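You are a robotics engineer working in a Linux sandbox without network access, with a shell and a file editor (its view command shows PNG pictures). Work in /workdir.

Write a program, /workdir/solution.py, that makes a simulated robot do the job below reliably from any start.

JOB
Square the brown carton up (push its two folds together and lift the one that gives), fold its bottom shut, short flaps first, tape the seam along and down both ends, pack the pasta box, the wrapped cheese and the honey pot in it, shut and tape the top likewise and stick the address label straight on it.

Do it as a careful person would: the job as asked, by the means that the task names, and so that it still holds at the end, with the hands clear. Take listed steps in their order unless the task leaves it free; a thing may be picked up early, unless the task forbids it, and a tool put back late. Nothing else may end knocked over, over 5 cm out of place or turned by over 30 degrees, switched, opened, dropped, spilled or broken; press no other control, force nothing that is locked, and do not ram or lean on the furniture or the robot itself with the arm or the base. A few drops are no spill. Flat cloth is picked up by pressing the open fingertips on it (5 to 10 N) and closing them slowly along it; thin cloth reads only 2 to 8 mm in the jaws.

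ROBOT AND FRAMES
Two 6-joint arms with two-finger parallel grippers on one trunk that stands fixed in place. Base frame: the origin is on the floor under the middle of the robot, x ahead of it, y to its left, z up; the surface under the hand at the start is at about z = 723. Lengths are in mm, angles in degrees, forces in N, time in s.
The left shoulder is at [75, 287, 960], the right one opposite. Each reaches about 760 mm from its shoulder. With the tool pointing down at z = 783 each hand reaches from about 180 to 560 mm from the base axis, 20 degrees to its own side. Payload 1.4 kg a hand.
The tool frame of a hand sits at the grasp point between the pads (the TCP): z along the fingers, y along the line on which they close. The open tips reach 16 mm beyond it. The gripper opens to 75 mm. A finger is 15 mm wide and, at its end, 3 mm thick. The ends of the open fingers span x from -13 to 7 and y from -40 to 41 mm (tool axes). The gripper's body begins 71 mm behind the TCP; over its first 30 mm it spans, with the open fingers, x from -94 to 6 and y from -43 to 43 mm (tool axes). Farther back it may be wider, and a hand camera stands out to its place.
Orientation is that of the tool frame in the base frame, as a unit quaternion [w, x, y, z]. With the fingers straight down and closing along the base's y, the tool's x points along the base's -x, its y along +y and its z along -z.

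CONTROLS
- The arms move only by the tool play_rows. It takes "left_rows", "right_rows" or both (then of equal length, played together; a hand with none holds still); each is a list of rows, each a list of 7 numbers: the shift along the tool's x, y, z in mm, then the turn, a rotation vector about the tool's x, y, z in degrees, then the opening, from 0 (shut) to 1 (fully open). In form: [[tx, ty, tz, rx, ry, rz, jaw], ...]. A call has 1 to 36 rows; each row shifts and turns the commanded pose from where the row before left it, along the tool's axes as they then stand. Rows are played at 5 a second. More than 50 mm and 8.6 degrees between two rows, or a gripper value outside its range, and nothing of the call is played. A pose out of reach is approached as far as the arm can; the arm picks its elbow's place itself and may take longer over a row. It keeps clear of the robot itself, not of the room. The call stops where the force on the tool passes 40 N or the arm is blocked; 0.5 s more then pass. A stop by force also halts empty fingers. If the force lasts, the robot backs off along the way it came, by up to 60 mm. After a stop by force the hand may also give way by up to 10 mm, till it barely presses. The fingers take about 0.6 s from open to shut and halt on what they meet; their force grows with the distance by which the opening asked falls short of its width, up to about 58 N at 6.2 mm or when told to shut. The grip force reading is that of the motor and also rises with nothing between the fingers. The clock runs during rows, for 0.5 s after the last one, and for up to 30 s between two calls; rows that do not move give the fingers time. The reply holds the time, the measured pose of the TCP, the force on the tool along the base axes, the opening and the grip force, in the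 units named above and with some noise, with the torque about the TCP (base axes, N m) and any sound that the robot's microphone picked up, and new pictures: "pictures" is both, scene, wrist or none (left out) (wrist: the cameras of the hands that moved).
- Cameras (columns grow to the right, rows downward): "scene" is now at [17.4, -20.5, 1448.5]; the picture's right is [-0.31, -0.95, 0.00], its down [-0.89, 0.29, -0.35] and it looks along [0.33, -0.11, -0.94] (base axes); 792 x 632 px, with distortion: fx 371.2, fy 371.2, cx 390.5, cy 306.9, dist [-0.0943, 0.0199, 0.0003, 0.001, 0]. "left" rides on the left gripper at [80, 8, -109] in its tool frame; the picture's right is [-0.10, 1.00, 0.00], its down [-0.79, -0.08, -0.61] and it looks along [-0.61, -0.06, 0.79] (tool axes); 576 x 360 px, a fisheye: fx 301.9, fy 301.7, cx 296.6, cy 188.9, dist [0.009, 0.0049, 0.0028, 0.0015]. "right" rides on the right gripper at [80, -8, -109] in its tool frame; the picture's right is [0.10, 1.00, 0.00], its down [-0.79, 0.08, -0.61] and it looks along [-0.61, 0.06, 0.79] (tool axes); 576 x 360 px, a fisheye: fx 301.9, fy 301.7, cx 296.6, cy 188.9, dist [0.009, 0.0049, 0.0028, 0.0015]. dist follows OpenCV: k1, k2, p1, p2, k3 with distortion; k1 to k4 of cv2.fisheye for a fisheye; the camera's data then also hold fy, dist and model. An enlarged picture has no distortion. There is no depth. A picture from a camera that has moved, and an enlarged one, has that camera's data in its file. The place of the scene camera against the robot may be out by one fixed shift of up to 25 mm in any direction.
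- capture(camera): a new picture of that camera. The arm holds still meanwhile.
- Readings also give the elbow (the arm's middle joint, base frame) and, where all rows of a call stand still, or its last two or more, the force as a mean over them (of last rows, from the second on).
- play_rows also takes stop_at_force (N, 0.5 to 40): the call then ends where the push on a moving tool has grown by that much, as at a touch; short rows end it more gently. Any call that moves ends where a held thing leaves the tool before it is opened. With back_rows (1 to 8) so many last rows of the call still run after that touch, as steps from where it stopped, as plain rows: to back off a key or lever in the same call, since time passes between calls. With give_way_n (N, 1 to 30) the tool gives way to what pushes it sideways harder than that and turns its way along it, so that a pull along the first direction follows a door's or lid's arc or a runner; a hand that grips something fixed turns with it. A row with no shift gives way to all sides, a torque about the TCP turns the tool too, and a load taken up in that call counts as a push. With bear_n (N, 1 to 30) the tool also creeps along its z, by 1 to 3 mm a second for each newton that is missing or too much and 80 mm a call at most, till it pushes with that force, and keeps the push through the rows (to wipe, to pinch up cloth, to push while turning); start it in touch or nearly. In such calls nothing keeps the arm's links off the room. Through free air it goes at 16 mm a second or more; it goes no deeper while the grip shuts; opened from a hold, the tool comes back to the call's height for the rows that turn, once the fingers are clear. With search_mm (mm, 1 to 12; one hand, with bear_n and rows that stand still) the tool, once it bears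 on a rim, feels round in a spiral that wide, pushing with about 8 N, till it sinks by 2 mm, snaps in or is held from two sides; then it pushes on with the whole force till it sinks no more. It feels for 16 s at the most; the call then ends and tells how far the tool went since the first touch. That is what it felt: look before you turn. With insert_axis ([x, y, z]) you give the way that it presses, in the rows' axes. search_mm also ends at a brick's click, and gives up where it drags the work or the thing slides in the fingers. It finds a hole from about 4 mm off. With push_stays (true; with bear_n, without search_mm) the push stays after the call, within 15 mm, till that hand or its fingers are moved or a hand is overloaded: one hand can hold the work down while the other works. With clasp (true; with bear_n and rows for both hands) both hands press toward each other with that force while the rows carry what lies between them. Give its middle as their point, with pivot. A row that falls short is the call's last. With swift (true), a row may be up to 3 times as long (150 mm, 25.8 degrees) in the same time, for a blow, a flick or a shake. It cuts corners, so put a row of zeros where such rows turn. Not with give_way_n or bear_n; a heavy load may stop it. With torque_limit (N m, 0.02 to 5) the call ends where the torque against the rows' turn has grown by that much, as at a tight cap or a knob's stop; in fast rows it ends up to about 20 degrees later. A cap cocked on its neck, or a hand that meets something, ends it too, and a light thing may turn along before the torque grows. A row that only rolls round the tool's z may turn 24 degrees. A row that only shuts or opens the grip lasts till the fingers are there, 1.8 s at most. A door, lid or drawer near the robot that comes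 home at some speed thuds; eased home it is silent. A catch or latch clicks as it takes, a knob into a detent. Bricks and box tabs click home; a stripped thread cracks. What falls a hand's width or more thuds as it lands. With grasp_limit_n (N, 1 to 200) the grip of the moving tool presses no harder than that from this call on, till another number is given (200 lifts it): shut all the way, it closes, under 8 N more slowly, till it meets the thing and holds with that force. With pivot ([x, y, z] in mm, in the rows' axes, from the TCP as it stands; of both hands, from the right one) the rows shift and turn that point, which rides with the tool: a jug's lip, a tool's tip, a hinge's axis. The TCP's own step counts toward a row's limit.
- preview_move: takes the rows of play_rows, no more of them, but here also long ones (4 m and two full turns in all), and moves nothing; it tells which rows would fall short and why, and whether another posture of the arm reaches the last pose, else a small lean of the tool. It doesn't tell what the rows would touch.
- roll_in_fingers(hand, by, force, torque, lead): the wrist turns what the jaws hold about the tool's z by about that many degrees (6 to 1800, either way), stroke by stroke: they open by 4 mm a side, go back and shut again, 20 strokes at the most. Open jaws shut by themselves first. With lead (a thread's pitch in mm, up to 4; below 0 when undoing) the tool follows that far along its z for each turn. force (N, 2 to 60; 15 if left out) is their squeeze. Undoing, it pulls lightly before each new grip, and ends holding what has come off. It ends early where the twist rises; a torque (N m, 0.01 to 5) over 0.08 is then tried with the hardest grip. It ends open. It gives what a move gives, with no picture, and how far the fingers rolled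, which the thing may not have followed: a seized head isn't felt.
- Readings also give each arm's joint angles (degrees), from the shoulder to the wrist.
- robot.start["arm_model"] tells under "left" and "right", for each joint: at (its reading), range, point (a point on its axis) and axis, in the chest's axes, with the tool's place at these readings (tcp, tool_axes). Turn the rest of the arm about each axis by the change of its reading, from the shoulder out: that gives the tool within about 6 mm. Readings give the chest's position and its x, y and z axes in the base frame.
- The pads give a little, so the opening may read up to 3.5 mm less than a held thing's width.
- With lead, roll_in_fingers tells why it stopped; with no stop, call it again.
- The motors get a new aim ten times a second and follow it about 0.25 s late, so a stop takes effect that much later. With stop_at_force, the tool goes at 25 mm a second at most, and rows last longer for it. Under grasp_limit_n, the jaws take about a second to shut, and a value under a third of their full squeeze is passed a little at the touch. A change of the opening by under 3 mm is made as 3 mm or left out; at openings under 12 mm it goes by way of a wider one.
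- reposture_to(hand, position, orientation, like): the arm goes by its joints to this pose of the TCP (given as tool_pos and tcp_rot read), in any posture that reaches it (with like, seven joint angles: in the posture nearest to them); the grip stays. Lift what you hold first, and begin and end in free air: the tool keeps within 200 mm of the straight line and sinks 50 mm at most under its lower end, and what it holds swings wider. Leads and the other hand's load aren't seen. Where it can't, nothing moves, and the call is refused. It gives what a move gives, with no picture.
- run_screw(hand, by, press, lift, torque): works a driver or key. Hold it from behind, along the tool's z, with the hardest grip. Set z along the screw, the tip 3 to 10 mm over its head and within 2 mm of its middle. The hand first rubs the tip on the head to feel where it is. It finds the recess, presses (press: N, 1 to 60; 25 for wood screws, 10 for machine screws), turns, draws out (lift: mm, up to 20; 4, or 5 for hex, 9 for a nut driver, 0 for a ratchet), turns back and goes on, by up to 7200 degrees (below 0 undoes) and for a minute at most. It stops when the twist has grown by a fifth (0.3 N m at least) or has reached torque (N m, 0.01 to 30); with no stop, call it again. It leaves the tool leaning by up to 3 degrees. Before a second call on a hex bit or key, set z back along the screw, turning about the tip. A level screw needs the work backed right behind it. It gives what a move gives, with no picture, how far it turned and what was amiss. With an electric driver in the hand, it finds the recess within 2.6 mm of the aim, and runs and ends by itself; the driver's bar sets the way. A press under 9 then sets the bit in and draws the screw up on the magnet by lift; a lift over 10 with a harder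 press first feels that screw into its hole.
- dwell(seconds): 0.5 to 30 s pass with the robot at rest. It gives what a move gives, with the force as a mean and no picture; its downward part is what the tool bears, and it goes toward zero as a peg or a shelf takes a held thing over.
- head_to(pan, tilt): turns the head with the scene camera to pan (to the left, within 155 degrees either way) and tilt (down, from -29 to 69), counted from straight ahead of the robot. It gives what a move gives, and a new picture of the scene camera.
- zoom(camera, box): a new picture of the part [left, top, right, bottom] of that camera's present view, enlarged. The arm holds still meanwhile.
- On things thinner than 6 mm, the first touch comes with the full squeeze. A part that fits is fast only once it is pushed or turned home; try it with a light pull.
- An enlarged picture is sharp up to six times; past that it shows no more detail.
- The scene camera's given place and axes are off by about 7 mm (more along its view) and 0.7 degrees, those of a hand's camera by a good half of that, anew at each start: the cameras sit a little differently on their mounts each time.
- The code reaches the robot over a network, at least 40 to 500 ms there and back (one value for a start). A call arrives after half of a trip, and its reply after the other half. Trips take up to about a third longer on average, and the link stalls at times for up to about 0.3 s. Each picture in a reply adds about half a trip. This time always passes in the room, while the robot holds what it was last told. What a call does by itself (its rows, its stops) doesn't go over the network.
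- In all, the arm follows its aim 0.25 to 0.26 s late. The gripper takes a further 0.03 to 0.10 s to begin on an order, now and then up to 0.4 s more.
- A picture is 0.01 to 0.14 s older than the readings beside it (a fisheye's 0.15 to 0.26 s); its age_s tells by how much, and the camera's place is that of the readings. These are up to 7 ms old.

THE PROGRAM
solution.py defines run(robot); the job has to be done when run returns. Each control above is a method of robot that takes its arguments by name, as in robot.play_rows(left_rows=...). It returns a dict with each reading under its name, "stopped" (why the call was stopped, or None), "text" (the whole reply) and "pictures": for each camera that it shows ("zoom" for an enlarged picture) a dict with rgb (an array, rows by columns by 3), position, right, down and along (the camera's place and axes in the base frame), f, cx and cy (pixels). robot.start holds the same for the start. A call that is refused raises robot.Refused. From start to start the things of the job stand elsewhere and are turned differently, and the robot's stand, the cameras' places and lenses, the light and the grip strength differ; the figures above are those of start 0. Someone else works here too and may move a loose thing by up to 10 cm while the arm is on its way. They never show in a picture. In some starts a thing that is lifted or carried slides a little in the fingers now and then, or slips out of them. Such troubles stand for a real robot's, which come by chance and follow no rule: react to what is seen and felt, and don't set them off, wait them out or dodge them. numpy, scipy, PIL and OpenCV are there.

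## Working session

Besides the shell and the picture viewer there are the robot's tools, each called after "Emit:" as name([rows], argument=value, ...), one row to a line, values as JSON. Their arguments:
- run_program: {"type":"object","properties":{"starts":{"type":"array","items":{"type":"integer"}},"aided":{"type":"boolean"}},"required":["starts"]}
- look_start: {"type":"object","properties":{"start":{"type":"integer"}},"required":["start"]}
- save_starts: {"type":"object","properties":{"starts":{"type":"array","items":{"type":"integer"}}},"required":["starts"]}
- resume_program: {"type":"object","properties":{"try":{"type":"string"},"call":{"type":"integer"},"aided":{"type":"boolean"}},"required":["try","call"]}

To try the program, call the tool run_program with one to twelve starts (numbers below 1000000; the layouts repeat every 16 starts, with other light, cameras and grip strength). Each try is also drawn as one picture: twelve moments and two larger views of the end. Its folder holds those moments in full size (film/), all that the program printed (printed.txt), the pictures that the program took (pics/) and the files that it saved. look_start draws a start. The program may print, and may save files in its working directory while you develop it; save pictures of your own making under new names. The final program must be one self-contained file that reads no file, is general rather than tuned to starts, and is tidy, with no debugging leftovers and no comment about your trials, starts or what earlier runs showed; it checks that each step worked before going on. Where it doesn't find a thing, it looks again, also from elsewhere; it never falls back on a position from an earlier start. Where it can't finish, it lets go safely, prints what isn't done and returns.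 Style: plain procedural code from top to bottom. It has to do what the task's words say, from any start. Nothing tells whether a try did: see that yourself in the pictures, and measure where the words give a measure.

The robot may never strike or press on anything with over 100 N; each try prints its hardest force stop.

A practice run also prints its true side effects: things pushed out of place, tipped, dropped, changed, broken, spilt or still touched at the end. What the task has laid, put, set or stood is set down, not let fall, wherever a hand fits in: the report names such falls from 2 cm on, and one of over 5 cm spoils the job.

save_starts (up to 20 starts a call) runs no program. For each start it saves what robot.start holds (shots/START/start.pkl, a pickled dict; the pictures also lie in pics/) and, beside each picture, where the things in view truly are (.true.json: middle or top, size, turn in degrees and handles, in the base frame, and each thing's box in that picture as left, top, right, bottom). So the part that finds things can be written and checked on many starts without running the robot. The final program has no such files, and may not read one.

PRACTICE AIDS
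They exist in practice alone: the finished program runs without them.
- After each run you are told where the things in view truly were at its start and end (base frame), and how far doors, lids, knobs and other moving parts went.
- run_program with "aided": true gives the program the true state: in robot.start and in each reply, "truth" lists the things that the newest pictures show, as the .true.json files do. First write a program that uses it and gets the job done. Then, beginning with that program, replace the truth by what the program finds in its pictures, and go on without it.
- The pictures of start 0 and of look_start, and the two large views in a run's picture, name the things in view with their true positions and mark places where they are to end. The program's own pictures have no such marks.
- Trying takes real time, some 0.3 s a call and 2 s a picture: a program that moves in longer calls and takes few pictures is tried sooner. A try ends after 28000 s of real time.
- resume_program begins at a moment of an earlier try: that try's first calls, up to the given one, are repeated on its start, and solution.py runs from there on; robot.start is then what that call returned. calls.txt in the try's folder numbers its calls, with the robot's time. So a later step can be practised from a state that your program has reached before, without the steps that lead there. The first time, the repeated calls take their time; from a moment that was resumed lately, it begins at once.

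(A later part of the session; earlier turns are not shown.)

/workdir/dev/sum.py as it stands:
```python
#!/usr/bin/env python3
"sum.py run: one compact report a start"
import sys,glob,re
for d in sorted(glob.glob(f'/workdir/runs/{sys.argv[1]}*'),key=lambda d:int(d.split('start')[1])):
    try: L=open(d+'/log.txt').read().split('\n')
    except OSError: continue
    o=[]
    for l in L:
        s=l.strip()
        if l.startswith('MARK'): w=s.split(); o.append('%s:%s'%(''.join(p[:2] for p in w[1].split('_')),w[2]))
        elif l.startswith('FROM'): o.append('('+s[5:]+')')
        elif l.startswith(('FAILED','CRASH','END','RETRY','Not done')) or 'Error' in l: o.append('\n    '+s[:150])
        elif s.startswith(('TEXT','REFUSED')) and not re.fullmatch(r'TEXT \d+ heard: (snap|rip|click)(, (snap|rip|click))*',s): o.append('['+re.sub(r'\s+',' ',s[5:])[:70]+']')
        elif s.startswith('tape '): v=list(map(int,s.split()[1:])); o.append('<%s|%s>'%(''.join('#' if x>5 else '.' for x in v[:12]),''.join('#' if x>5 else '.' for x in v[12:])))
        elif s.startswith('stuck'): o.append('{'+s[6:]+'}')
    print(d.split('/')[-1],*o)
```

Emit:
run_program(starts=[0,2,3,5,9,12,13,14,15,17,23,27], aided=true)

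```text
start 0: the program ran to its end; ended at 291 s after 115 calls; force stops 1, the hardest at 40 N; side effects: none; picture: runs/102_start0/film.png
truly, at the start (base frame, mm): pasta box middle [340.0, 210.0, 750.0], turned -87.0 degrees; brown carton inside top [310.0, -35.0, 806.0], turned -90.0 degrees; wrapped cheese middle [230.0, 200.0, 740.0], turned -147.0 degrees; honey pot middle [317.0, -559.0, 751.0], turned -86.0 degrees; address label middle [480.0, 200.0, 795.0], turned -90.0 degrees; brown carton back wall middle [355.0, -195.0, 734.0], turned to 178.0 degrees (shut 90.0, open 0.0); brown carton back bottom flap middle [264.0, -195.0, 734.0], turned to 0.0 degrees (shut 90.0, open 0.0); brown carton front bottom flap middle [264.0, -35.0, 725.0], turned to 0.0 degrees (shut 90.0, open 0.0); brown carton left wall middle [355.0, 5.0, 731.0], turned to 2.0 degrees (shut 90.0, open 0.0); brown carton left bottom flap middle [268.0, 5.0, 731.0], turned to 0.0 degrees (shut 90.0, open 0.0); brown carton back top flap middle [446.0, -195.0, 734.0], turned to 0.0 degrees (shut 90.0, open 0.0); brown carton front top flap middle [446.0, -35.0, 725.0], turned to 0.0 degrees (shut 90.0, open 0.0); brown carton left top flap middle [442.0, 5.0, 731.0], turned to 0.0 degrees (shut 90.0, open 0.0); label feeder middle [506.0, 200.0, 757.0], turned -90.0 degrees; red tape gun middle [358.0, -420.0, 749.0], turned 0.0 degrees
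truly, at the end (base frame, mm): brown carton middle [401.0, -54.0, 725.0], turned -102.0 degrees; pasta box middle [340.0, 210.0, 750.0], turned -87.0 degrees; brown carton inside top [357.0, -45.0, 806.0], turned -102.0 degrees; wrapped cheese middle [230.0, 200.0, 740.0], turned -147.0 degrees; honey pot middle [317.0, -559.0, 751.0], turned -86.0 degrees; address label middle [480.0, 200.0, 795.0], turned -90.0 degrees; red tape gun middle [358.0, -420.0, 749.0], turned 0.0 degrees; brown carton right wall middle [361.0, -241.0, 763.0], turned to 28.5 degrees (shut 90.0, open 0.0); brown carton right top flap middle [447.0, -259.0, 763.0], turned to -0.0 degrees (shut 90.0, open 0.0); brown carton right bottom flap middle [276.0, -223.0, 763.0], turned to -0.0 degrees (shut 90.0, open 0.0); brown carton back wall middle [372.0, -192.0, 805.0], turned to 151.5 degrees (shut 90.0, open 0.0); brown carton back top flap middle [461.0, -210.0, 805.0], turned to 0.0 degrees (shut 90.0, open 0.0); carton leaflet middle [649.0, -425.0, 853.0], turned -90.0 degrees; brown carton back bottom flap middle [283.0, -173.0, 805.0], turned to 0.0 degrees (shut 90.0, open 0.0)
truly, parts that move: brown carton back wall turns from 90 (shut) to 0 (open) degrees: 178 at the start, 96.8 to 178 on the way, 151.5 at the end; brown carton back bottom flap turns from 90 (shut) to 0 (open) degrees: 0 at the start, 0 to 0 on the way, 0 at the end; brown carton front bottom flap turns from 90 (shut) to 0 (open) degrees: 0 at the start, 0 to 0 on the way, 0 at the end; brown carton left wall turns from 90 (shut) to 0 (open) degrees: 2 at the start, 2 to 83.2 on the way, 28.5 at the end; brown carton left bottom flap turns from 90 (shut) to 0 (open) degrees: 0 at the start, 0 to 0 on the way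, 0 at the end; brown carton back top flap turns from 90 (shut) to 0 (open) degrees: 0 at the start, 0 to 0 on the way, 0 at the end; brown carton front top flap turns from 90 (shut) to 0 (open) degrees: 0 at the start, 0 to 0.4 on the way, 0.4 at the end; brown carton left top flap turns from 90 (shut) to 0 (open) degrees: 0 at the start, 0 to 0 on the way, 0 at the end

start 2: the program ran to its end; ended at 1432 s after 656 calls; force stops 0; side effects: none; picture: runs/102_start2/film.png
truly, at the start (base frame, mm): pasta box middle [483.0, 317.0, 750.0], turned 14.0 degrees; brown carton inside top [503.0, 112.0, 806.0], turned -116.0 degrees; wrapped cheese middle [380.0, 429.0, 740.0], turned -72.0 degrees; honey pot middle [539.0, -402.0, 751.0], turned 1.0 degrees; address label middle [729.0, 291.0, 795.0], turned -79.0 degrees; brown carton right bottom flap middle [378.0, -50.0, 728.0], turned to -0.0 degrees (shut 90.0, open 0.0); brown carton back bottom flap middle [392.0, -12.0, 734.0], turned to 0.0 degrees (shut 90.0, open 0.0); brown carton left bottom flap middle [482.0, 166.0, 731.0], turned to 0.0 degrees (shut 90.0, open 0.0); brown carton back wall middle [474.0, -52.0, 734.0], turned to 178.0 degrees (shut 90.0, open 0.0); brown carton front bottom flap middle [461.0, 132.0, 725.0], turned to 0.0 degrees (shut 90.0, open 0.0); brown carton left wall middle [561.0, 128.0, 731.0], turned to 2.0 degrees (shut 90.0, open 0.0); brown carton back top flap middle [556.0, -91.0, 734.0], turned to 0.0 degrees (shut 90.0, open 0.0); red tape gun middle [519.0, -293.0, 749.0], turned -1.0 degrees; brown carton left top flap middle [639.0, 90.0, 731.0], turned to 0.0 degrees (shut 90.0, open 0.0); brown carton front top flap middle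 [626.0, 53.0, 725.0], turned to 0.0 degrees (shut 90.0, open 0.0)
truly, at the end (base frame, mm): brown carton middle [487.0, 128.0, 775.0], turned 15.0 degrees; pasta box middle [544.0, 3.0, 759.0], turned 15.0 degrees; wrapped cheese middle [502.0, 69.0, 750.0], turned 14.0 degrees; address label middle [500.0, 88.0, 828.0], turned -79.0 degrees; red tape gun middle [526.0, -295.0, 749.0], turned -1.0 degrees
truly, parts that move: brown carton right bottom flap turns from 90 (shut) to 0 (open) degrees: -0 at the start, -0 to 161.6 on the way, 89.7 at the end; brown carton back bottom flap turns from 90 (shut) to 0 (open) degrees: 0 at the start, -4.4 to 90.6 on the way, 90 at the end; brown carton left bottom flap turns from 90 (shut) to 0 (open) degrees: 0 at the start, 0 to 162.9 on the way, 89.7 at the end; brown carton back wall turns from 90 (shut) to 0 (open) degrees: 178 at the start, 45 to 178 on the way, 91.9 at the end; brown carton front bottom flap turns from 90 (shut) to 0 (open) degrees: 0 at the start, 0 to 90.7 on the way, 90 at the end; brown carton left wall turns from 90 (shut) to 0 (open) degrees: 2 at the start, 2 to 135 on the way, 88.1 at the end; brown carton back top flap turns from 90 (shut) to 0 (open) degrees: 0 at the start, -49.1 to 90.3 on the way, 90.1 at the end; brown carton left top flap turns from 90 (shut) to 0 (open) degrees: 0 at the start, -0.5 to 160.4 on the way, 97.8 at the end

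start 3: the program ran to its end; ended at 1391 s after 649 calls; force stops 0; side effects: none; picture: runs/102_start3/film.png
truly, at the start (base frame, mm): pasta box middle [571.0, 416.0, 750.0], turned 106.0 degrees; brown carton inside top [462.0, 145.0, 806.0], turned -100.0 degrees; wrapped cheese middle [368.0, 443.0, 740.0], turned 52.0 degrees; honey pot middle [415.0, -389.0, 751.0], turned -172.0 degrees; address label middle [760.0, 306.0, 795.0], turned -84.0 degrees; brown carton back bottom flap middle [388.0, -4.0, 734.0], turned to 0.0 degrees (shut 90.0, open 0.0); brown carton left bottom flap middle [428.0, 192.0, 731.0], turned to 0.0 degrees (shut 90.0, open 0.0); brown carton back wall middle [478.0, -20.0, 734.0], turned to 178.0 degrees (shut 90.0, open 0.0); brown carton front bottom flap middle [417.0, 153.0, 725.0], turned to 0.0 degrees (shut 90.0, open 0.0); brown carton left wall middle [514.0, 176.0, 731.0], turned to 2.0 degrees (shut 90.0, open 0.0); brown carton back top flap middle [568.0, -37.0, 734.0], turned to 0.0 degrees (shut 90.0, open 0.0); red tape gun middle [524.0, -251.0, 749.0], turned -4.0 degrees; brown carton front top flap middle [596.0, 121.0, 725.0], turned to 0.0 degrees (shut 90.0, open 0.0); brown carton left top flap middle [600.0, 161.0, 731.0], turned to 0.0 degrees (shut 90.0, open 0.0)
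truly, at the end (base frame, mm): brown carton middle [487.0, 134.0, 775.0], turned 20.0 degrees; pasta box middle [553.0, 14.0, 759.0], turned 20.0 degrees; wrapped cheese middle [502.0, 77.0, 750.0], turned 19.0 degrees; address label middle [501.0, 95.0, 828.0], turned -70.0 degrees; red tape gun middle [527.0, -253.0, 749.0], turned -5.0 degrees
truly, parts that move: brown carton back bottom flap turns from 90 (shut) to 0 (open) degrees: 0 at the start, -4.9 to 90.6 on the way, 90 at the end; brown carton left bottom flap turns from 90 (shut) to 0 (open) degrees: 0 at the start, 0 to 162.3 on the way, 89.7 at the end; brown carton back wall turns from 90 (shut) to 0 (open) degrees: 178 at the start, 45 to 178 on the way, 88.3 at the end; brown carton front bottom flap turns from 90 (shut) to 0 (open) degrees: 0 at the start, 0 to 90.6 on the way, 90 at the end; brown carton left wall turns from 90 (shut) to 0 (open) degrees: 2 at the start, 2 to 135 on the way, 91.7 at the end; brown carton back top flap turns from 90 (shut) to 0 (open) degrees: 0 at the start, -50.1 to 90.4 on the way, 90.2 at the end; brown carton front top flap turns from 90 (shut) to 0 (open) degrees: 0 at the start, -50.9 to 90.5 on the way, 90.3 at the end; brown carton left top flap turns from 90 (shut) to 0 (open) degrees: 0 at the start, -4.8 to 163.1 on the way, 99.5 at the end

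start 5: the program ran to its end; ended at 1472 s after 725 calls; force stops 0; side effects: none; picture: runs/102_start5/film.png
truly, at the start (base frame, mm): brown carton middle [347.0, 25.0, 725.0], turned -69.0 degrees; pasta box middle [386.0, 386.0, 750.0], turned -60.0 degrees; brown carton inside top [306.0, 9.0, 806.0], turned -69.0 degrees; wrapped cheese middle [281.0, 316.0, 740.0], turned -72.0 degrees; honey pot middle [280.0, -481.0, 751.0], turned 53.0 degrees; address label middle [569.0, 312.0, 795.0], turned -81.0 degrees; brown carton front bottom flap middle [262.0, -8.0, 725.0], turned to 0.0 degrees (shut 90.0, open 0.0); brown carton left bottom flap middle [251.0, 30.0, 731.0], turned to 0.0 degrees (shut 90.0, open 0.0); brown carton back bottom flap middle [321.0, -157.0, 734.0], turned to 0.0 degrees (shut 90.0, open 0.0); brown carton left top flap middle [414.0, 94.0, 731.0], turned to 0.0 degrees (shut 90.0, open 0.0); brown carton left wall middle [333.0, 62.0, 731.0], turned to 2.0 degrees (shut 90.0, open 0.0); brown carton back wall middle [406.0, -124.0, 734.0], turned to 178.0 degrees (shut 90.0, open 0.0); brown carton front top flap middle [432.0, 58.0, 725.0], turned to 0.0 degrees (shut 90.0, open 0.0); brown carton back top flap middle [491.0, -90.0, 734.0], turned to 0.0 degrees (shut 90.0, open 0.0); label feeder middle [595.0, 316.0, 757.0], turned -81.0 degrees; red tape gun middle [411.0, -343.0, 749.0], turned -4.0 degrees
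truly, at the end (base frame, mm): brown carton middle [494.0, 134.0, 775.0], turned 14.0 degrees; pasta box middle [553.0, 9.0, 759.0], turned 14.0 degrees; wrapped cheese middle [512.0, 75.0, 750.0], turned 14.0 degrees; address label middle [506.0, 94.0, 828.0], turned -76.0 degrees; red tape gun middle [416.0, -344.0, 749.0], turned -4.0 degrees; label feeder middle [595.0, 316.0, 757.0], turned -81.0 degrees
truly, parts that move: brown carton front bottom flap turns from 90 (shut) to 0 (open) degrees: 0 at the start, 0 to 90.7 on the way, 90 at the end; brown carton left bottom flap turns from 90 (shut) to 0 (open) degrees: 0 at the start, 0 to 162.5 on the way, 89.7 at the end; brown carton back bottom flap turns from 90 (shut) to 0 (open) degrees: 0 at the start, -4.9 to 90.7 on the way, 90 at the end; brown carton left top flap turns from 90 (shut) to 0 (open) degrees: 0 at the start, -1.4 to 162.9 on the way, 99.4 at the end; brown carton left wall turns from 90 (shut) to 0 (open) degrees: 2 at the start, 2 to 135 on the way, 87.7 at the end; brown carton back wall turns from 90 (shut) to 0 (open) degrees: 178 at the start, 45 to 178 on the way, 92.3 at the end; brown carton front top flap turns from 90 (shut) to 0 (open) degrees: 0 at the start, -52.8 to 90.5 on the way, 90.3 at the end; brown carton back top flap turns from 90 (shut) to 0 (open) degrees: 0 at the start, -49.9 to 90.3 on the way, 90.1 at the end

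start 9: the program ran to its end; ended at 1471 s after 662 calls; force stops 0; side effects: none; picture: runs/102_start9/film.png
truly, at the start (base frame, mm): brown carton middle [466.0, 163.0, 725.0], turned -81.0 degrees; pasta box middle [534.0, 461.0, 750.0], turned 21.0 degrees; brown carton inside top [422.0, 156.0, 806.0], turned -81.0 degrees; wrapped cheese middle [392.0, 469.0, 740.0], turned 20.0 degrees; honey pot middle [387.0, -392.0, 751.0], turned -165.0 degrees; address label middle [647.0, 389.0, 795.0], turned -94.0 degrees; brown carton back bottom flap middle [401.0, -10.0, 734.0], turned to 0.0 degrees (shut 90.0, open 0.0); brown carton front bottom flap middle [376.0, 148.0, 725.0], turned to 0.0 degrees (shut 90.0, open 0.0); brown carton left bottom flap middle [373.0, 188.0, 731.0], turned to 0.0 degrees (shut 90.0, open 0.0); brown carton back wall middle [492.0, 5.0, 734.0], turned to 178.0 degrees (shut 90.0, open 0.0); brown carton left wall middle [459.0, 202.0, 731.0], turned to 2.0 degrees (shut 90.0, open 0.0); brown carton left top flap middle [546.0, 217.0, 731.0], turned to 0.0 degrees (shut 90.0, open 0.0); brown carton back top flap middle [582.0, 20.0, 734.0], turned to 0.0 degrees (shut 90.0, open 0.0); brown carton front top flap middle [556.0, 178.0, 725.0], turned to 0.0 degrees (shut 90.0, open 0.0); red tape gun middle [528.0, -228.0, 749.0], turned 1.0 degrees; label feeder middle [673.0, 388.0, 757.0], turned -94.0 degrees
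truly, at the end (base frame, mm): brown carton middle [495.0, 135.0, 775.0], turned 11.0 degrees; pasta box middle [545.0, 6.0, 759.0], turned 11.0 degrees; wrapped cheese middle [507.0, 76.0, 750.0], turned 11.0 degrees; address label middle [506.0, 92.0, 828.0], turned -79.0 degrees; red tape gun middle [532.0, -228.0, 749.0], turned 1.0 degrees
truly, parts that move: brown carton back bottom flap turns from 90 (shut) to 0 (open) degrees: 0 at the start, -4.8 to 90.5 on the way, 90 at the end; brown carton front bottom flap turns from 90 (shut) to 0 (open) degrees: 0 at the start, -1.2 to 90.5 on the way, 90 at the end; brown carton left bottom flap turns from 90 (shut) to 0 (open) degrees: 0 at the start, 0 to 162.2 on the way, 89.7 at the end; brown carton back wall turns from 90 (shut) to 0 (open) degrees: 178 at the start, 45 to 178 on the way, 92.4 at the end; brown carton left wall turns from 90 (shut) to 0 (open) degrees: 2 at the start, 2 to 135 on the way, 87.6 at the end; brown carton left top flap turns from 90 (shut) to 0 (open) degrees: 0 at the start, -1.4 to 162.5 on the way, 99.2 at the end; brown carton back top flap turns from 90 (shut) to 0 (open) degrees: 0 at the start, -51.2 to 90.3 on the way, 90.1 at the end; brown carton front top flap turns from 90 (shut) to 0 (open) degrees: 0 at the start, -47.5 to 90.5 on the way, 90.2 at the end

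start 12: the program ran to its end; ended at 1279 s after 632 calls; force stops 0; side effects: none; picture: runs/102_start12/film.png
truly, at the start (base frame, mm): brown carton middle [450.0, 67.0, 725.0], turned -87.0 degrees; pasta box middle [507.0, 426.0, 750.0], turned 89.0 degrees; brown carton inside top [406.0, 65.0, 806.0], turned -87.0 degrees; wrapped cheese middle [390.0, 324.0, 740.0], turned -136.0 degrees; honey pot middle [480.0, -476.0, 751.0], turned -87.0 degrees; address label middle [664.0, 313.0, 795.0], turned -95.0 degrees; brown carton left bottom flap middle [361.0, 102.0, 731.0], turned to 0.0 degrees (shut 90.0, open 0.0); brown carton left wall middle [448.0, 107.0, 731.0], turned to 2.0 degrees (shut 90.0, open 0.0); brown carton front bottom flap middle [359.0, 62.0, 725.0], turned to 0.0 degrees (shut 90.0, open 0.0); brown carton back bottom flap middle [368.0, -97.0, 734.0], turned to 0.0 degrees (shut 90.0, open 0.0); brown carton left top flap middle [535.0, 112.0, 731.0], turned to 0.0 degrees (shut 90.0, open 0.0); brown carton back wall middle [459.0, -92.0, 734.0], turned to 178.0 degrees (shut 90.0, open 0.0); brown carton front top flap middle [541.0, 72.0, 725.0], turned to 0.0 degrees (shut 90.0, open 0.0); brown carton back top flap middle [550.0, -88.0, 734.0], turned to 0.0 degrees (shut 90.0, open 0.0); label feeder middle [689.0, 310.0, 757.0], turned -95.0 degrees; red tape gun middle [489.0, -322.0, 749.0], turned 0.0 degrees
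truly, at the end (base frame, mm): brown carton middle [405.0, 106.0, 775.0], turned 14.0 degrees; pasta box middle [456.0, -21.0, 759.0], turned 14.0 degrees; wrapped cheese middle [418.0, 46.0, 750.0], turned -166.0 degrees; honey pot middle [504.0, 68.0, 762.0], turned -72.0 degrees; address label middle [664.0, 313.0, 795.0], turned -95.0 degrees
truly, parts that move: brown carton left bottom flap turns from 90 (shut) to 0 (open) degrees: 0 at the start, -1.1 to 160.9 on the way, 89.7 at the end; brown carton left wall turns from 90 (shut) to 0 (open) degrees: 2 at the start, 2 to 135 on the way, 88.5 at the end; brown carton front bottom flap turns from 90 (shut) to 0 (open) degrees: 0 at the start, 0 to 90.8 on the way, 90 at the end; brown carton back bottom flap turns from 90 (shut) to 0 (open) degrees: 0 at the start, -5.3 to 90.7 on the way, 90 at the end; brown carton left top flap turns from 90 (shut) to 0 (open) degrees: 0 at the start, -4.9 to 160.7 on the way, 98 at the end; brown carton back wall turns from 90 (shut) to 0 (open) degrees: 178 at the start, 45 to 178 on the way, 91.5 at the end; brown carton front top flap turns from 90 (shut) to 0 (open) degrees: 0 at the start, -52.1 to 90.6 on the way, 53.2 at the end; brown carton back top flap turns from 90 (shut) to 0 (open) degrees: 0 at the start, -48.7 to 90.3 on the way, 52.7 at the end

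start 13: the program ran to its end; ended at 902 s after 406 calls; force stops 4, the hardest at 46 N; side effects: none; picture: runs/102_start13/film.png
truly, at the start (base frame, mm): pasta box middle [471.0, 286.0, 750.0], turned 88.0 degrees; brown carton inside top [410.0, 65.0, 806.0], turned -90.0 degrees; wrapped cheese middle [341.0, 289.0, 740.0], turned 23.0 degrees; honey pot middle [375.0, -431.0, 751.0], turned 39.0 degrees; address label middle [580.0, 300.0, 795.0], turned -90.0 degrees; brown carton back bottom flap middle [364.0, -95.0, 734.0], turned to 0.0 degrees (shut 90.0, open 0.0); brown carton left bottom flap middle [368.0, 105.0, 731.0], turned to 0.0 degrees (shut 90.0, open 0.0); brown carton front bottom flap middle [364.0, 65.0, 725.0], turned to 0.0 degrees (shut 90.0, open 0.0); brown carton left wall middle [455.0, 105.0, 731.0], turned to 2.0 degrees (shut 90.0, open 0.0); brown carton back wall middle [455.0, -95.0, 734.0], turned to 178.0 degrees (shut 90.0, open 0.0); brown carton left top flap middle [542.0, 105.0, 731.0], turned to 0.0 degrees (shut 90.0, open 0.0); label feeder middle [606.0, 300.0, 757.0], turned -90.0 degrees; brown carton front top flap middle [546.0, 65.0, 725.0], turned to 0.0 degrees (shut 90.0, open 0.0); brown carton back top flap middle [546.0, -95.0, 734.0], turned to 0.0 degrees (shut 90.0, open 0.0); red tape gun middle [458.0, -320.0, 749.0], turned 0.0 degrees
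truly, at the end (base frame, mm): brown carton middle [385.0, 107.0, 775.0], turned 16.0 degrees; pasta box middle [520.0, 331.0, 750.0], turned 84.0 degrees; brown carton inside top [408.0, 28.0, 731.0], turned 16.0 degrees; wrapped cheese middle [341.0, 289.0, 740.0], turned 23.0 degrees; honey pot middle [375.0, -431.0, 751.0], turned 39.0 degrees; address label middle [580.0, 300.0, 795.0], turned -90.0 degrees; red tape gun middle [462.0, -319.0, 749.0], turned -1.0 degrees; brown carton front top flap middle [380.0, 125.0, 862.0], turned to -28.2 degrees (shut 90.0, open 0.0); label feeder middle [606.0, 300.0, 757.0], turned -90.0 degrees
truly, parts that move: brown carton back bottom flap turns from 90 (shut) to 0 (open) degrees: 0 at the start, -2.3 to 90.9 on the way, 90.7 at the end; brown carton left bottom flap turns from 90 (shut) to 0 (open) degrees: 0 at the start, 0 to 162.1 on the way, 98.1 at the end; brown carton front bottom flap turns from 90 (shut) to 0 (open) degrees: 0 at the start, 0 to 90.9 on the way, 90.8 at the end; brown carton left wall turns from 90 (shut) to 0 (open) degrees: 2 at the start, 2 to 135 on the way, 90.4 at the end; brown carton back wall turns from 90 (shut) to 0 (open) degrees: 178 at the start, 45 to 178 on the way, 89.6 at the end; brown carton left top flap turns from 90 (shut) to 0 (open) degrees: 0 at the start, 0 to 0.4 on the way, 0.4 at the end; brown carton front top flap turns from 90 (shut) to 0 (open) degrees: 0 at the start, -51.1 to 1.3 on the way, -28.2 at the end; brown carton back top flap turns from 90 (shut) to 0 (open) degrees: 0 at the start, -50.5 to 8.2 on the way, -27.7 at the end

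start 14: the program ran to its end; ended at 1551 s after 665 calls; force stops 0; side effects: none; picture: runs/102_start14/film.png
truly, at the start (base frame, mm): brown carton middle [405.0, 65.0, 725.0], turned -90.0 degrees; pasta box middle [424.0, 338.0, 750.0], turned 160.0 degrees; brown carton inside top [360.0, 65.0, 806.0], turned -90.0 degrees; wrapped cheese middle [283.0, 407.0, 740.0], turned 38.0 degrees; honey pot middle [325.0, -448.0, 751.0], turned -25.0 degrees; address label middle [530.0, 300.0, 795.0], turned -90.0 degrees; brown carton back bottom flap middle [314.0, -95.0, 734.0], turned to 0.0 degrees (shut 90.0, open 0.0); brown carton front bottom flap middle [314.0, 65.0, 725.0], turned to 0.0 degrees (shut 90.0, open 0.0); brown carton back wall middle [405.0, -95.0, 734.0], turned to 178.0 degrees (shut 90.0, open 0.0); brown carton left bottom flap middle [318.0, 105.0, 731.0], turned to 0.0 degrees (shut 90.0, open 0.0); brown carton left wall middle [405.0, 105.0, 731.0], turned to 2.0 degrees (shut 90.0, open 0.0); brown carton back top flap middle [496.0, -95.0, 734.0], turned to 0.0 degrees (shut 90.0, open 0.0); brown carton front top flap middle [496.0, 65.0, 725.0], turned to 0.0 degrees (shut 90.0, open 0.0); label feeder middle [556.0, 300.0, 757.0], turned -90.0 degrees; brown carton left top flap middle [492.0, 105.0, 731.0], turned to 0.0 degrees (shut 90.0, open 0.0); red tape gun middle [408.0, -320.0, 749.0], turned 0.0 degrees
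truly, at the end (base frame, mm): brown carton middle [490.0, 130.0, 775.0], turned 14.0 degrees; pasta box middle [537.0, 2.0, 759.0], turned -166.0 degrees; wrapped cheese middle [500.0, 70.0, 750.0], turned 14.0 degrees; address label middle [499.0, 89.0, 828.0], turned -76.0 degrees; red tape gun middle [410.0, -321.0, 749.0], turned 0.0 degrees; label feeder middle [556.0, 300.0, 757.0], turned -90.0 degrees
truly, parts that move: brown carton back bottom flap turns from 90 (shut) to 0 (open) degrees: 0 at the start, -5.2 to 90.9 on the way, 90 at the end; brown carton front bottom flap turns from 90 (shut) to 0 (open) degrees: 0 at the start, 0 to 91 on the way, 90 at the end; brown carton back wall turns from 90 (shut) to 0 (open) degrees: 178 at the start, 45 to 178 on the way, 89.6 at the end; brown carton left bottom flap turns from 90 (shut) to 0 (open) degrees: 0 at the start, -1.1 to 161.7 on the way, 89.7 at the end; brown carton left wall turns from 90 (shut) to 0 (open) degrees: 2 at the start, 2 to 135 on the way, 90.4 at the end; brown carton back top flap turns from 90 (shut) to 0 (open) degrees: 0 at the start, -50.8 to 90.3 on the way, 90.1 at the end; brown carton front top flap turns from 90 (shut) to 0 (open) degrees: 0 at the start, -52.2 to 90.6 on the way, 90.3 at the end; brown carton left top flap turns from 90 (shut) to 0 (open) degrees: 0 at the start, -6.2 to 164 on the way, 100.1 at the end

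start 15: the program ran to its end; ended at 1621 s after 694 calls; force stops 0; side effects: parcel label is still touched; picture: runs/102_start15/film.png
truly, at the start (base frame, mm): pasta box middle [294.0, 333.0, 750.0], turned 56.0 degrees; brown carton inside top [389.0, 115.0, 806.0], turned -98.0 degrees; wrapped cheese middle [317.0, 467.0, 740.0], turned -90.0 degrees; honey pot middle [435.0, -445.0, 751.0], turned 113.0 degrees; address label middle [511.0, 359.0, 795.0], turned -82.0 degrees; brown carton back bottom flap middle [322.0, -37.0, 734.0], turned to 0.0 degrees (shut 90.0, open 0.0); brown carton left bottom flap middle [352.0, 160.0, 731.0], turned to 0.0 degrees (shut 90.0, open 0.0); brown carton back wall middle [412.0, -49.0, 734.0], turned to 178.0 degrees (shut 90.0, open 0.0); brown carton front bottom flap middle [343.0, 121.0, 725.0], turned to 0.0 degrees (shut 90.0, open 0.0); brown carton left wall middle [439.0, 149.0, 731.0], turned to 2.0 degrees (shut 90.0, open 0.0); label feeder middle [537.0, 363.0, 757.0], turned -82.0 degrees; brown carton back top flap middle [503.0, -62.0, 734.0], turned to 0.0 degrees (shut 90.0, open 0.0); brown carton left top flap middle [526.0, 137.0, 731.0], turned to 0.0 degrees (shut 90.0, open 0.0); brown carton front top flap middle [524.0, 97.0, 725.0], turned to 0.0 degrees (shut 90.0, open 0.0); red tape gun middle [429.0, -296.0, 749.0], turned -1.0 degrees
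truly, at the end (base frame, mm): brown carton middle [439.0, 120.0, 775.0], turned 18.0 degrees; pasta box middle [498.0, -3.0, 759.0], turned 18.0 degrees; wrapped cheese middle [454.0, 61.0, 750.0], turned -162.0 degrees; label feeder middle [537.0, 363.0, 757.0], turned -82.0 degrees; red tape gun middle [439.0, -296.0, 749.0], turned -1.0 degrees
truly, parts that move: brown carton back bottom flap turns from 90 (shut) to 0 (open) degrees: 0 at the start, -4.4 to 90.8 on the way, 90 at the end; brown carton left bottom flap turns from 90 (shut) to 0 (open) degrees: 0 at the start, 0 to 162.5 on the way, 89.7 at the end; brown carton back wall turns from 90 (shut) to 0 (open) degrees: 178 at the start, 45 to 178 on the way, 89.2 at the end; brown carton front bottom flap turns from 90 (shut) to 0 (open) degrees: 0 at the start, 0 to 90.8 on the way, 90 at the end; brown carton left wall turns from 90 (shut) to 0 (open) degrees: 2 at the start, 2 to 135 on the way, 90.8 at the end; brown carton back top flap turns from 90 (shut) to 0 (open) degrees: 0 at the start, -48.8 to 90.3 on the way, 90.2 at the end; brown carton left top flap turns from 90 (shut) to 0 (open) degrees: 0 at the start, -4.9 to 164.1 on the way, 100.1 at the end; brown carton front top flap turns from 90 (shut) to 0 (open) degrees: 0 at the start, -49.8 to 90.5 on the way, 90.3 at the end

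start 17: the program ran to its end; ended at 1615 s after 811 calls; force stops 2, the hardest at 42 N; side effects: none; picture: runs/102_start17/film.png
truly, at the start (base frame, mm): brown carton middle [347.0, -33.0, 725.0], turned -71.0 degrees; pasta box middle [466.0, 378.0, 750.0], turned -25.0 degrees; brown carton inside top [305.0, -48.0, 806.0], turned -71.0 degrees; wrapped cheese middle [313.0, 285.0, 740.0], turned -74.0 degrees; honey pot middle [277.0, -519.0, 751.0], turned 102.0 degrees; address label middle [634.0, 184.0, 795.0], turned -87.0 degrees; brown carton back wall middle [400.0, -184.0, 734.0], turned to 178.0 degrees (shut 90.0, open 0.0); brown carton back bottom flap middle [314.0, -214.0, 734.0], turned to 0.0 degrees (shut 90.0, open 0.0); brown carton back top flap middle [486.0, -154.0, 734.0], turned to 0.0 degrees (shut 90.0, open 0.0); brown carton front bottom flap middle [261.0, -63.0, 725.0], turned to 0.0 degrees (shut 90.0, open 0.0); brown carton left top flap middle [416.0, 34.0, 731.0], turned to 0.0 degrees (shut 90.0, open 0.0); brown carton left wall middle [334.0, 5.0, 731.0], turned to 2.0 degrees (shut 90.0, open 0.0); brown carton left bottom flap middle [251.0, -24.0, 731.0], turned to 0.0 degrees (shut 90.0, open 0.0); brown carton front top flap middle [433.0, -3.0, 725.0], turned to 0.0 degrees (shut 90.0, open 0.0); red tape gun middle [406.0, -376.0, 749.0], turned 0.0 degrees; label feeder middle [660.0, 185.0, 757.0], turned -87.0 degrees
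truly, at the end (base frame, mm): brown carton middle [488.0, 73.0, 775.0], turned 9.0 degrees; pasta box middle [530.0, -58.0, 759.0], turned 9.0 degrees; wrapped cheese middle [499.0, 12.0, 750.0], turned 9.0 degrees; address label middle [496.0, 33.0, 828.0], turned -82.0 degrees; red tape gun middle [412.0, -375.0, 749.0], turned -1.0 degrees
truly, parts that move: brown carton back wall turns from 90 (shut) to 0 (open) degrees: 178 at the start, 45 to 178 on the way, 91.9 at the end; brown carton back bottom flap turns from 90 (shut) to 0 (open) degrees: 0 at the start, -6.2 to 90.7 on the way, 90 at the end; brown carton back top flap turns from 90 (shut) to 0 (open) degrees: 0 at the start, -47.2 to 90.3 on the way, 90.1 at the end; brown carton front bottom flap turns from 90 (shut) to 0 (open) degrees: 0 at the start, 0 to 90.7 on the way, 90 at the end; brown carton left top flap turns from 90 (shut) to 0 (open) degrees: 0 at the start, -3.9 to 161.9 on the way, 98.7 at the end; brown carton left wall turns from 90 (shut) to 0 (open) degrees: 2 at the start, 2 to 135 on the way, 88.1 at the end; brown carton left bottom flap turns from 90 (shut) to 0 (open) degrees: 0 at the start, 0 to 162.3 on the way, 89.7 at the end; brown carton front top flap turns from 90 (shut) to 0 (open) degrees: 0 at the start, -50 to 90.6 on the way, 90.3 at the end

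start 23: the program ran to its end; ended at 1560 s after 679 calls; force stops 0; side effects: none; picture: runs/102_start23/film.png
truly, at the start (base frame, mm): brown carton middle [317.0, 16.0, 725.0], turned -84.0 degrees; pasta box middle [403.0, 271.0, 750.0], turned 16.0 degrees; brown carton inside top [273.0, 11.0, 806.0], turned -84.0 degrees; wrapped cheese middle [271.0, 323.0, 740.0], turned -164.0 degrees; honey pot middle [339.0, -452.0, 751.0], turned 59.0 degrees; address label middle [564.0, 333.0, 795.0], turned -112.0 degrees; brown carton back bottom flap middle [243.0, -153.0, 734.0], turned to 0.0 degrees (shut 90.0, open 0.0); brown carton front bottom flap middle [226.0, 6.0, 725.0], turned to 0.0 degrees (shut 90.0, open 0.0); brown carton back wall middle [334.0, -143.0, 734.0], turned to 178.0 degrees (shut 90.0, open 0.0); brown carton left bottom flap middle [226.0, 47.0, 731.0], turned to 0.0 degrees (shut 90.0, open 0.0); brown carton left wall middle [313.0, 56.0, 731.0], turned to 2.0 degrees (shut 90.0, open 0.0); brown carton back top flap middle [425.0, -133.0, 734.0], turned to 0.0 degrees (shut 90.0, open 0.0); brown carton front top flap middle [408.0, 26.0, 725.0], turned to 0.0 degrees (shut 90.0, open 0.0); brown carton left top flap middle [400.0, 65.0, 731.0], turned to 0.0 degrees (shut 90.0, open 0.0); red tape gun middle [409.0, -320.0, 749.0], turned 0.0 degrees; label feeder middle [588.0, 324.0, 757.0], turned -112.0 degrees
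truly, at the end (base frame, mm): brown carton middle [496.0, 137.0, 775.0], turned 15.0 degrees; pasta box middle [543.0, 9.0, 759.0], turned 15.0 degrees; wrapped cheese middle [500.0, 75.0, 750.0], turned -166.0 degrees; address label middle [505.0, 95.0, 828.0], turned -78.0 degrees; red tape gun middle [422.0, -348.0, 749.0], turned -9.0 degrees; label feeder middle [588.0, 324.0, 757.0], turned -112.0 degrees
truly, parts that move: brown carton back bottom flap turns from 90 (shut) to 0 (open) degrees: 0 at the start, -4.5 to 90.6 on the way, 90 at the end; brown carton front bottom flap turns from 90 (shut) to 0 (open) degrees: 0 at the start, 0 to 90.6 on the way, 90 at the end; brown carton back wall turns from 90 (shut) to 0 (open) degrees: 178 at the start, 45 to 178 on the way, 88.3 at the end; brown carton left bottom flap turns from 90 (shut) to 0 (open) degrees: 0 at the start, 0 to 162.7 on the way, 89.7 at the end; brown carton left wall turns from 90 (shut) to 0 (open) degrees: 2 at the start, 2 to 135 on the way, 91.7 at the end; brown carton back top flap turns from 90 (shut) to 0 (open) degrees: 0 at the start, -50.8 to 90.3 on the way, 90.1 at the end; brown carton front top flap turns from 90 (shut) to 0 (open) degrees: 0 at the start, -49.1 to 90.4 on the way, 90.3 at the end; brown carton left top flap turns from 90 (shut) to 0 (open) degrees: 0 at the start, -1.5 to 163.3 on the way, 99.7 at the end

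start 27: the program ran to its end; ended at 2782 s after 1454 calls; force stops 0; side effects: none; picture: runs/102_start27/film.png
truly, at the start (base frame, mm): brown carton middle [423.0, 155.0, 725.0], turned -75.0 degrees; pasta box middle [380.0, 426.0, 750.0], turned 135.0 degrees; brown carton inside top [380.0, 144.0, 806.0], turned -75.0 degrees; wrapped cheese middle [404.0, 553.0, 740.0], turned 29.0 degrees; honey pot middle [355.0, -373.0, 751.0], turned -99.0 degrees; address label middle [521.0, 421.0, 795.0], turned -115.0 degrees; brown carton back bottom flap middle [376.0, -23.0, 734.0], turned to 0.0 degrees (shut 90.0, open 0.0); brown carton front bottom flap middle [334.0, 131.0, 725.0], turned to 0.0 degrees (shut 90.0, open 0.0); brown carton back wall middle [464.0, 1.0, 734.0], turned to 178.0 degrees (shut 90.0, open 0.0); brown carton left bottom flap middle [328.0, 171.0, 731.0], turned to 0.0 degrees (shut 90.0, open 0.0); brown carton left wall middle [412.0, 194.0, 731.0], turned to 2.0 degrees (shut 90.0, open 0.0); red tape gun middle [400.0, -229.0, 749.0], turned 3.0 degrees; brown carton left top flap middle [497.0, 216.0, 731.0], turned to 0.0 degrees (shut 90.0, open 0.0); label feeder middle [545.0, 410.0, 757.0], turned -115.0 degrees; brown carton back top flap middle [552.0, 24.0, 734.0], turned to 0.0 degrees (shut 90.0, open 0.0); brown carton front top flap middle [511.0, 179.0, 725.0], turned to 0.0 degrees (shut 90.0, open 0.0)
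truly, at the end (base frame, mm): brown carton middle [492.0, 130.0, 854.0], turned -166.0 degrees; pasta box middle [380.0, 426.0, 750.0], turned 135.0 degrees; brown carton inside top [513.0, 51.0, 899.0], turned -166.0 degrees; wrapped cheese middle [404.0, 553.0, 740.0], turned 29.0 degrees; honey pot middle [367.0, -385.0, 751.0], turned -104.0 degrees; address label middle [521.0, 421.0, 795.0], turned -115.0 degrees; label feeder middle [545.0, 410.0, 757.0], turned -115.0 degrees; red tape gun middle [396.0, -283.0, 749.0], turned 16.0 degrees
truly, parts that move: brown carton back bottom flap turns from 90 (shut) to 0 (open) degrees: 0 at the start, -5.2 to 90.9 on the way, 90.8 at the end; brown carton front bottom flap turns from 90 (shut) to 0 (open) degrees: 0 at the start, 0 to 91 on the way, 91 at the end; brown carton back wall turns from 90 (shut) to 0 (open) degrees: 178 at the start, 45 to 178 on the way, 90.3 at the end; brown carton left bottom flap turns from 90 (shut) to 0 (open) degrees: 0 at the start, 0 to 161.7 on the way, 102 at the end; brown carton left wall turns from 90 (shut) to 0 (open) degrees: 2 at the start, 2 to 135 on the way, 89.7 at the end; brown carton left top flap turns from 90 (shut) to 0 (open) degrees: 0 at the start, 0 to 0 on the way, -0 at the end; brown carton back top flap turns from 90 (shut) to 0 (open) degrees: 0 at the start, 0 to 8.4 on the way, 1.1 at the end; brown carton front top flap turns from 90 (shut) to 0 (open) degrees: 0 at the start, -5.9 to 2.8 on the way, 1.3 at the end
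```

```bash
cd /workdir; python3 dev/sum.py 102 | cut -c1-420
```

```text
102_start0 ca:52 su:63 [85 stopped in row 13 (right hand): the force on the tool passed its li] 
    RETRY square_up 85 stopped in row 13 (right hand): the force on the tool passed its limit at 40 N (the readings are from after th 
    RETRY square_up 96 the carton is not as it should be 
    RETRY square_up 103 the carton is not as it should be 
    RETRY square_up 110 the carton is not as it should be 
    FAILED square_up 114
102_start2 ca:52 su:63 squp:113 stup:130 fobo:180 <############|#######.....> tabo:294 tuov:327 pa:451 foto:500 <############|###########.> tato:614 {[-0.6  2.2  0. ] -3.1 0.86 1.00} stla:655 
    END
102_start3 ca:52 su:67 squp:114 stup:130 fobo:178 <############|#######.....> tabo:293 tuov:326 pa:449 foto:499 <############|############> tato:608 {[1.8 2.4 0. ] -0.4 0.79 1.00} stla:648 
    END
102_start5 ca:52 su:63 squp:96 stup:113 fobo:160 <############|............> <############|#######.....> tabo:351 tuov:386 pa:516 foto:566 <############|###########.> tato:679 {[-1.3  2.2  0. ] -0.1 0.78 1.00} stla:724 
    END
102_start9 ca:52 su:63 squp:113 stup:131 fobo:181 <############|#######.....> tabo:294 tuov:328 pa:457 foto:508 <############|##########..> tato:617 {[-1.2  0.1  0. ] -0.5 0.85 0.92} stla:661 
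    END
102_start12 ca:52 su:63 squp:101 stup:119 fobo:193 <############|#######.....> tabo:305 tuov:339 pa:481 foto:529 [578 stopped in row 4 (right hand): the held thing left the tool; the c] 
    RETRY tape_seam 579 the right hand has lost its hold <............|........####> 
    RETRY tape_seam 597 the tape gun is not to be seen <............|.......#####> 
    RETRY tape_seam 612 the tape gun is not to be seen <............|........####> 
    RETRY tape_seam 627 the tape gun is not to be seen 
    FAILED tape_top 631
102_start13 ca:52 su:63 squp:95 stup:112 fobo:158 <############|#######.....> tabo:267 tuov:300 [349 stopped in row 7 (left hand): the force on the tool passed its lim] 
    RETRY pack 349 stopped in row 7 (left hand): the force on the tool passed its limit at 43 N (the readings are from after the [367 stopped in row 7 (left hand): the force on the tool passed its lim] 
    RETRY pack 367 stopped in row 7 (left hand): the force on the tool passed its limit at 42 N (the readings are from after the [383 stopped in row 7 (left hand): the force on the tool passed its lim] 
    RETRY pack 383 stopped in row 7 (left hand): the force on the tool passed its limit at 46 N (the readings are from after the [399 stopped in row 7 (left hand): the force on the tool passed its lim] 
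    RETRY pack 399 stopped in row 7 (left hand): the force on the tool passed its limit at 46 N (the readings are from after the 
    FAILED pack 405
102_start14 ca:52 su:63 squp:108 stup:125 fobo:186 <############|########....> tabo:297 tuov:331 pa:460 foto:510 <############|############> tato:621 {[-2.8  1.7  0. ] -0.4 0.77 1.00} stla:664 
    END
102_start15 ca:52 su:63 squp:111 stup:130 fobo:177 <############|#######.....> tabo:288 tuov:322 pa:447 foto:497 <############|###########.> tato:606 [627 right hand out of reach, approached as far as the arm can: row 16 ] [628 right hand out of reach, approached as far as the arm can: row 1 (] 
    RETRY stick_label 628 a pose was out of reach [635 right hand out of reach, approached as far as the arm can: row 28 ] {[60.6 23.7  0. ] 0.1 0.41 0.08} 
    RETRY stick_label 651 the label is not to be seen {[59.9 23.7  0. ] 0.0 0.41 0.09} 
    RETRY stick_label 670 the label is not to be seen {[60.  23.8  0. ] 0.1 0.42 0.07} 
    RETRY stick_label 689 the label is not to be seen 
    FAILED stick_label 693
102_start17 ca:52 su:63 [84 stopped in row 8 (left hand): the force on the tool passed its limi] 
    RETRY square_up 84 stopped in row 8 (left hand): the force on the tool passed its limit at 40 N (the readings are from after the [198 stopped in row 6 (left hand): the force on the tool passed its lim] 
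    RETRY square_up 198 stopped in row 6 (left hand): the force on the tool passed its limit at 42 N (the readings are from after the [213 left hand out of reach, approached as far as the arm can: row 2 (r] [214 left hand out of reach, approached as far as the arm can: row 1 (r] [215 left hand out of reach, approached as far as the arm can: row 1 (r] [216 left hand out of reach, approached as far as the arm can: row 
    END
102_start23 ca:52 su:63 squp:123 stup:141 fobo:189 <############|#######.....> tabo:304 tuov:340 pa:467 foto:519 <############|###########.> tato:634 {[0.2 0.3 0. ] -2.6 0.72 1.00} stla:678 
    END
102_start27 ca:52 su:63 squp:95 stup:112 fobo:158 <############|............> <############|............> <############|............> <############|............> 
    RETRY tape_seam 550 the tape has not taken all along <############|............> <############|............> <############|............> [717 stopped in row 14 (right hand): the held thing left the tool; the ] 
    RETRY tape_seam 718 the right hand has lost its hold <############|............> <############|............> <############|............> <############|............> <############|............> 
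    RETRY tape_seam 1093 the tape has not taken all along <############|............> <############|............> <############|............> <############|............> <############|............> 
    RETRY tape_seam 1449 the tape has not taken all along 
    FAILED tape_bottom 1453
```

```bash
cd /workdir; c(){ cut -c1-$1 | sed 's/ B .*//'; }; echo ---0; sed -n '/MARK survey/,/RETRY/p' runs/102_start0/log.txt | c 130; grep -A3 "RETRY square_up 85" runs/102_start0/log.txt | tail -3| c 130; echo ---12; grep -B7 -A2 "RETRY tape_seam 579" runs/102_start12/log.txt | c 130; grep "saw tape" runs/102_start12/log.txt | tail -2; echo ---13; sed -n '/MARK turn_over/,/RETRY/p' runs/102_start13/log.txt | tail -12 | c 120; echo ---15; sed -n '/MARK tape_top/,/RETRY/p' runs/102_start15/log.txt | c 200; grep -E "pushed #|  pushed" runs/102_start15/log.txt | tail -1; grep "  carton" runs/102_start15/log.txt | tail -6 | head -2 | c 120
```

```text
---0
MARK survey 63 t 125 17:36
  flat [ 358.1 -118. ] -0.2 0.91 1.00 158
  folds -25 {'left': (([10., 15.,  0.]), 8), 'right': (([20., 15.,  0.]), 8)}
  flat [ 358.1 -117.9] -0.2 0.92 0.93 150
  sq #76 -0.5 2 7 [-5.  4. -3.] [-4. 13. -0.] 399.2 [-3. -0.  2.] | [ 356. -108.  730.] yaw 89 wall 2
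  sq #78 -0.5 2 29 [-4. -0. -2.] [-8. 18. -0.] 389.6 [ -0. -19.   2.] | [ 356. -108.  730.] yaw 89 wall 2
  sq #80 -0.5 10 29 [-4. -0. -2.] [-8. 19. -1.] 388.0 [  1. -26.  -1.] | [ 356. -107.  740.] yaw 89 wall 10
  sq #82 -0.5 27 12 [-5.  3. -3.] [-5. 13. -2.] 388.0 [  0. -10.  -3.] | [ 356. -101.  762.] yaw 89 wall 26
  open #84 [-5.  3. -3.] [-5.  9. -3.] [-3. -8. -1.] | [357. -47. 806.] yaw 88 wall 79
  TEXT 85 stopped in row 13 (right hand): the force on the tool passed its limit at 40 N (the readings are from after the stop); t
RETRY square_up 85 stopped in row 13 (right hand): the force on the tool passed its limit at 40 N (the readings are from after th
  fail #86 | [400. -64. 806.] yaw 78 wall 83
Trouble while square_up: stopped in row 13 (right hand): the force on the tool passed its limit at 40 N (the readings are from aft
  carton #96 [ 363. -147.  794.] yaw -12 sh -33 [ 1.  6. 16. -0.] 0.26 0.39 c1.00 | [ 386. -123.  765.] yaw 78 wall 28
---12
  wall #562 11 -32.5 18 read [ 94.   4. -45.] true [134.  58. -33.] rip 15 1 | [426.  27. 776.] yaw 14 88
  wall #564 11 -23.0 18 read [ 93.   3. -34.] true [133.  59. -22.] rip 15 1 | [426.  27. 776.] yaw 14 88
  wall #566 11 -13.5 18 read [100.   4. -22.] true [133.  62. -10.] rip 15 1 | [426.  27. 776.] yaw 14 88
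  wall #568 11 -4.0 18 read [66. 24. -0.] true [73. 89. 14.] rip 15 1 | [426.  27. 776.] yaw 14 88
  inhand -9.0 0.06 21.3 ('true', ([44.3, -0.9, -4.6]), ([-68.9,  16.6,  63. ]))
  wall #577 14 -42.0 18 read [ 76.  -2. -58.] true [133.  54. -47.] rip 15 1 | [426.  27. 776.] yaw 14 88
  TEXT 578 stopped in row 4 (right hand): the held thing left the tool; the commanded pose is now the measured one
RETRY tape_seam 579 the right hand has lost its hold
  fail #580 | [426.  27. 776.] yaw 14 wall 88
Trouble while tape_top: the right hand has lost its hold.
  saw tape gu 3 [ 545. -248.] 0 err [ -38. -523.] 38 0.18 0.27 118
  saw tape gu 3 [ 544. -248.] 0 err [ -39. -523.] 38 0.17 0.29 118
---13
  grip #320 57.3 [-0. -1. -1.] 13.3 | [407.  28. 776.] yaw 16 wall 90
  saw pasta b 1 [480. 285.] 87 err [ 7. -1.] -0 0.73 0.72 111
  grasp pasta box 266.7 0 -16 0.6
  saw pasta b 0 [480. 285.] 87 err [ 7. -1.] -0 0.80 0.36 111
     shift [ 0.1 -0.1  0. ]
  grip #338 22.8 [26. -0.  9.] 10.6 | [407.  28. 776.] yaw 16 wall 90
  saw pasta b 1 [529. 330.] 83 err [ 9. -1.] -1 0.75 0.73 111
  grasp pasta box -96.9 18 -8 -10.4
  saw pasta b 0 [529. 329.] 83 err [ 9. -2.] -1 0.71 0.29 77
     shift [-0.1 -1.4  0. ]
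  TEXT 349 stopped in row 7 (left hand): the force on the tool passed its limit at 43 N (the readings are from after the
RETRY pack 349 stopped in row 7 (left hand): the force on the tool passed its limit at 43 N (the readings are from after
---15
MARK tape_top 606 t 1450 18:09
  saw label 1 [515. 359.] 7 err [ 4. -0.] -1 0.61 0.83 105
  label (62, 0) 0.57 0.83 99 [-0.1 -0.1  0. ]
  shut #615 (('true', ([107., 283.,  28.]), 79, 0), [795.0, 812.0]) gap 0.3 54.7 [ 4. -1.  8.] [-3. -1. -1.] [ 0.  2. -1.]
  track 0.64 113 [0.3 0.2 0. ] 0.1 | [512.  57. 776.] 19 [506.  58. 776.] yaw 19
  lay #623 (('true', ([ 4., 45., 62.]), -89, 2), [827.0, 846.0]) gap 0.2 54.7 [0. 2. 2.] [-3. -1. -2.] [-1. -0.  0.]
  stance (28, 50, -90) 9.6
  TEXT 627 right hand out of reach, approached as far as the arm can: row 16 (row 16: the arm would meet the other arm; short by 5.0 mm and 0.0 degrees)
  TEXT 628 right hand out of reach, approached as far as the arm can: row 1 (row 1: the arm would meet the other arm; short by 36.0 mm and 8.0 degrees)
RETRY stick_label 628 a pose was out of reach
  pushed [-1. -3. -1.] [-14.   5.   0.]
  carton #637 [468.  42. 776.] yaw 18 sh 1 [92. 92. 90. 90.] 0.70 0.70 c1.00 | [464.  42. 776.] yaw 19 wall 91
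  carton #638 [467.  42. 776.] yaw 18 sh 1 [92. 92. 90. 90.] 0.69 0.69 c1.00 | [464.  42. 776.] yaw 19 wall 91
```

```bash
cd /workdir && sed -n '/MARK fold_bottom/,/  tape /p' runs/102_start27/log.txt | grep -E "inhand|corner|wall|cut|hold top|pushed|track" | sed 's/ |.*//' | cut -c1-110 | tail -27
```

```text
  inhand 2.5 0.28 21.8 ('true', ([ 29.7,   3.2, -20.4]), ([-80.6,  18.4,  46.4]))
  inhand 1.8 0.42 21.8 ('true', ([ 31.5,   3.2, -20.9]), ([-80.8,  18.4,  45.7]))
  carton #173 [406.  20. 855.] yaw 13 sh 1 [97. 92. 53. 52.] 0.77 0.77 c1.00
  hold #177 [-6.  1. -8.] [-0. -2. 22.] 43.9
  track 0.60 83 [ 0.5 -0.7  0. ] -1.5
  inhand 1.8 0.32 21.8 ('true', ([ 34.2,  -0.5, -16.8]), ([-81.9,  16.9,  45.9]))
  wall #187 11 -42.0 18 read [118.   4. -48.] true [135.  -6. -50.] rip 0 0
  wall #189 11 -32.5 18 read [118.   3. -37.] true [136.  -5. -37.] rip 1 0
  wall #191 11 -23.0 18 read [118.   3. -27.] true [136.  -5. -27.] rip 1 0
  wall #193 11 -13.5 18 read [119.   4. -21.] true [134.  -5. -22.] rip 1 0
  wall #195 11 -4.0 18 read [120.   4.  -5.] true [134.  -3.  -5.] rip 2 0
  pushed [4. 3. 3.] [-13.   5.   2.]
  track 0.62 156 [-4.9  2.8  0. ] 2.1
  hold top (10, 25, -45) 28.8 [-5. -0. -6.] [-5.  3. 22.]
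  inhand 9.3 0.20 21.8 ('true', ([ 33.5,   3.1, -20.7]), ([-81.5,  18.5,  45.9]))
  track 0.53 113 [ 0.7 -4.   0. ] -0.1
  corner #232 -107 read [-111.   -1.    6.] true [-113.  -22.   10.] rip 13 0
  corner #234 -112 read [-115.   -2.    6.] true [-118.  -22.    9.] rip 13 0
  corner #236 -117 read [-120.   -2.    6.] true [-121.  -22.   11.] rip 13 0
  corner #238 -122 read [-140.   -8.  -16.] true [-145.  -27.  -14.] rip 13 0
  wall #241 -20 read [-125.  -10.   -7.] true [-139.  -25.  -13.] rip 13 0
  wall #243 -32 read [-124.  -10.  -17.] true [-138.  -22.  -22.] rip 13 0
  wall #245 -44 read [-124.  -10.  -29.] true [-140.  -21.  -36.] rip 13 0
  wall #247 -56 read [-123.   -9.  -43.] true [-137.  -21.  -49.] rip 13 0
  cut #249 44 read [-114.   -4.  -37.] true [-139.  -18.  -49.] rip 13 1
  carton #262 [514.  45. 855.] yaw 14 sh 0 [92. 92. 90. 90.] 0.72 0.72 c1.00
```

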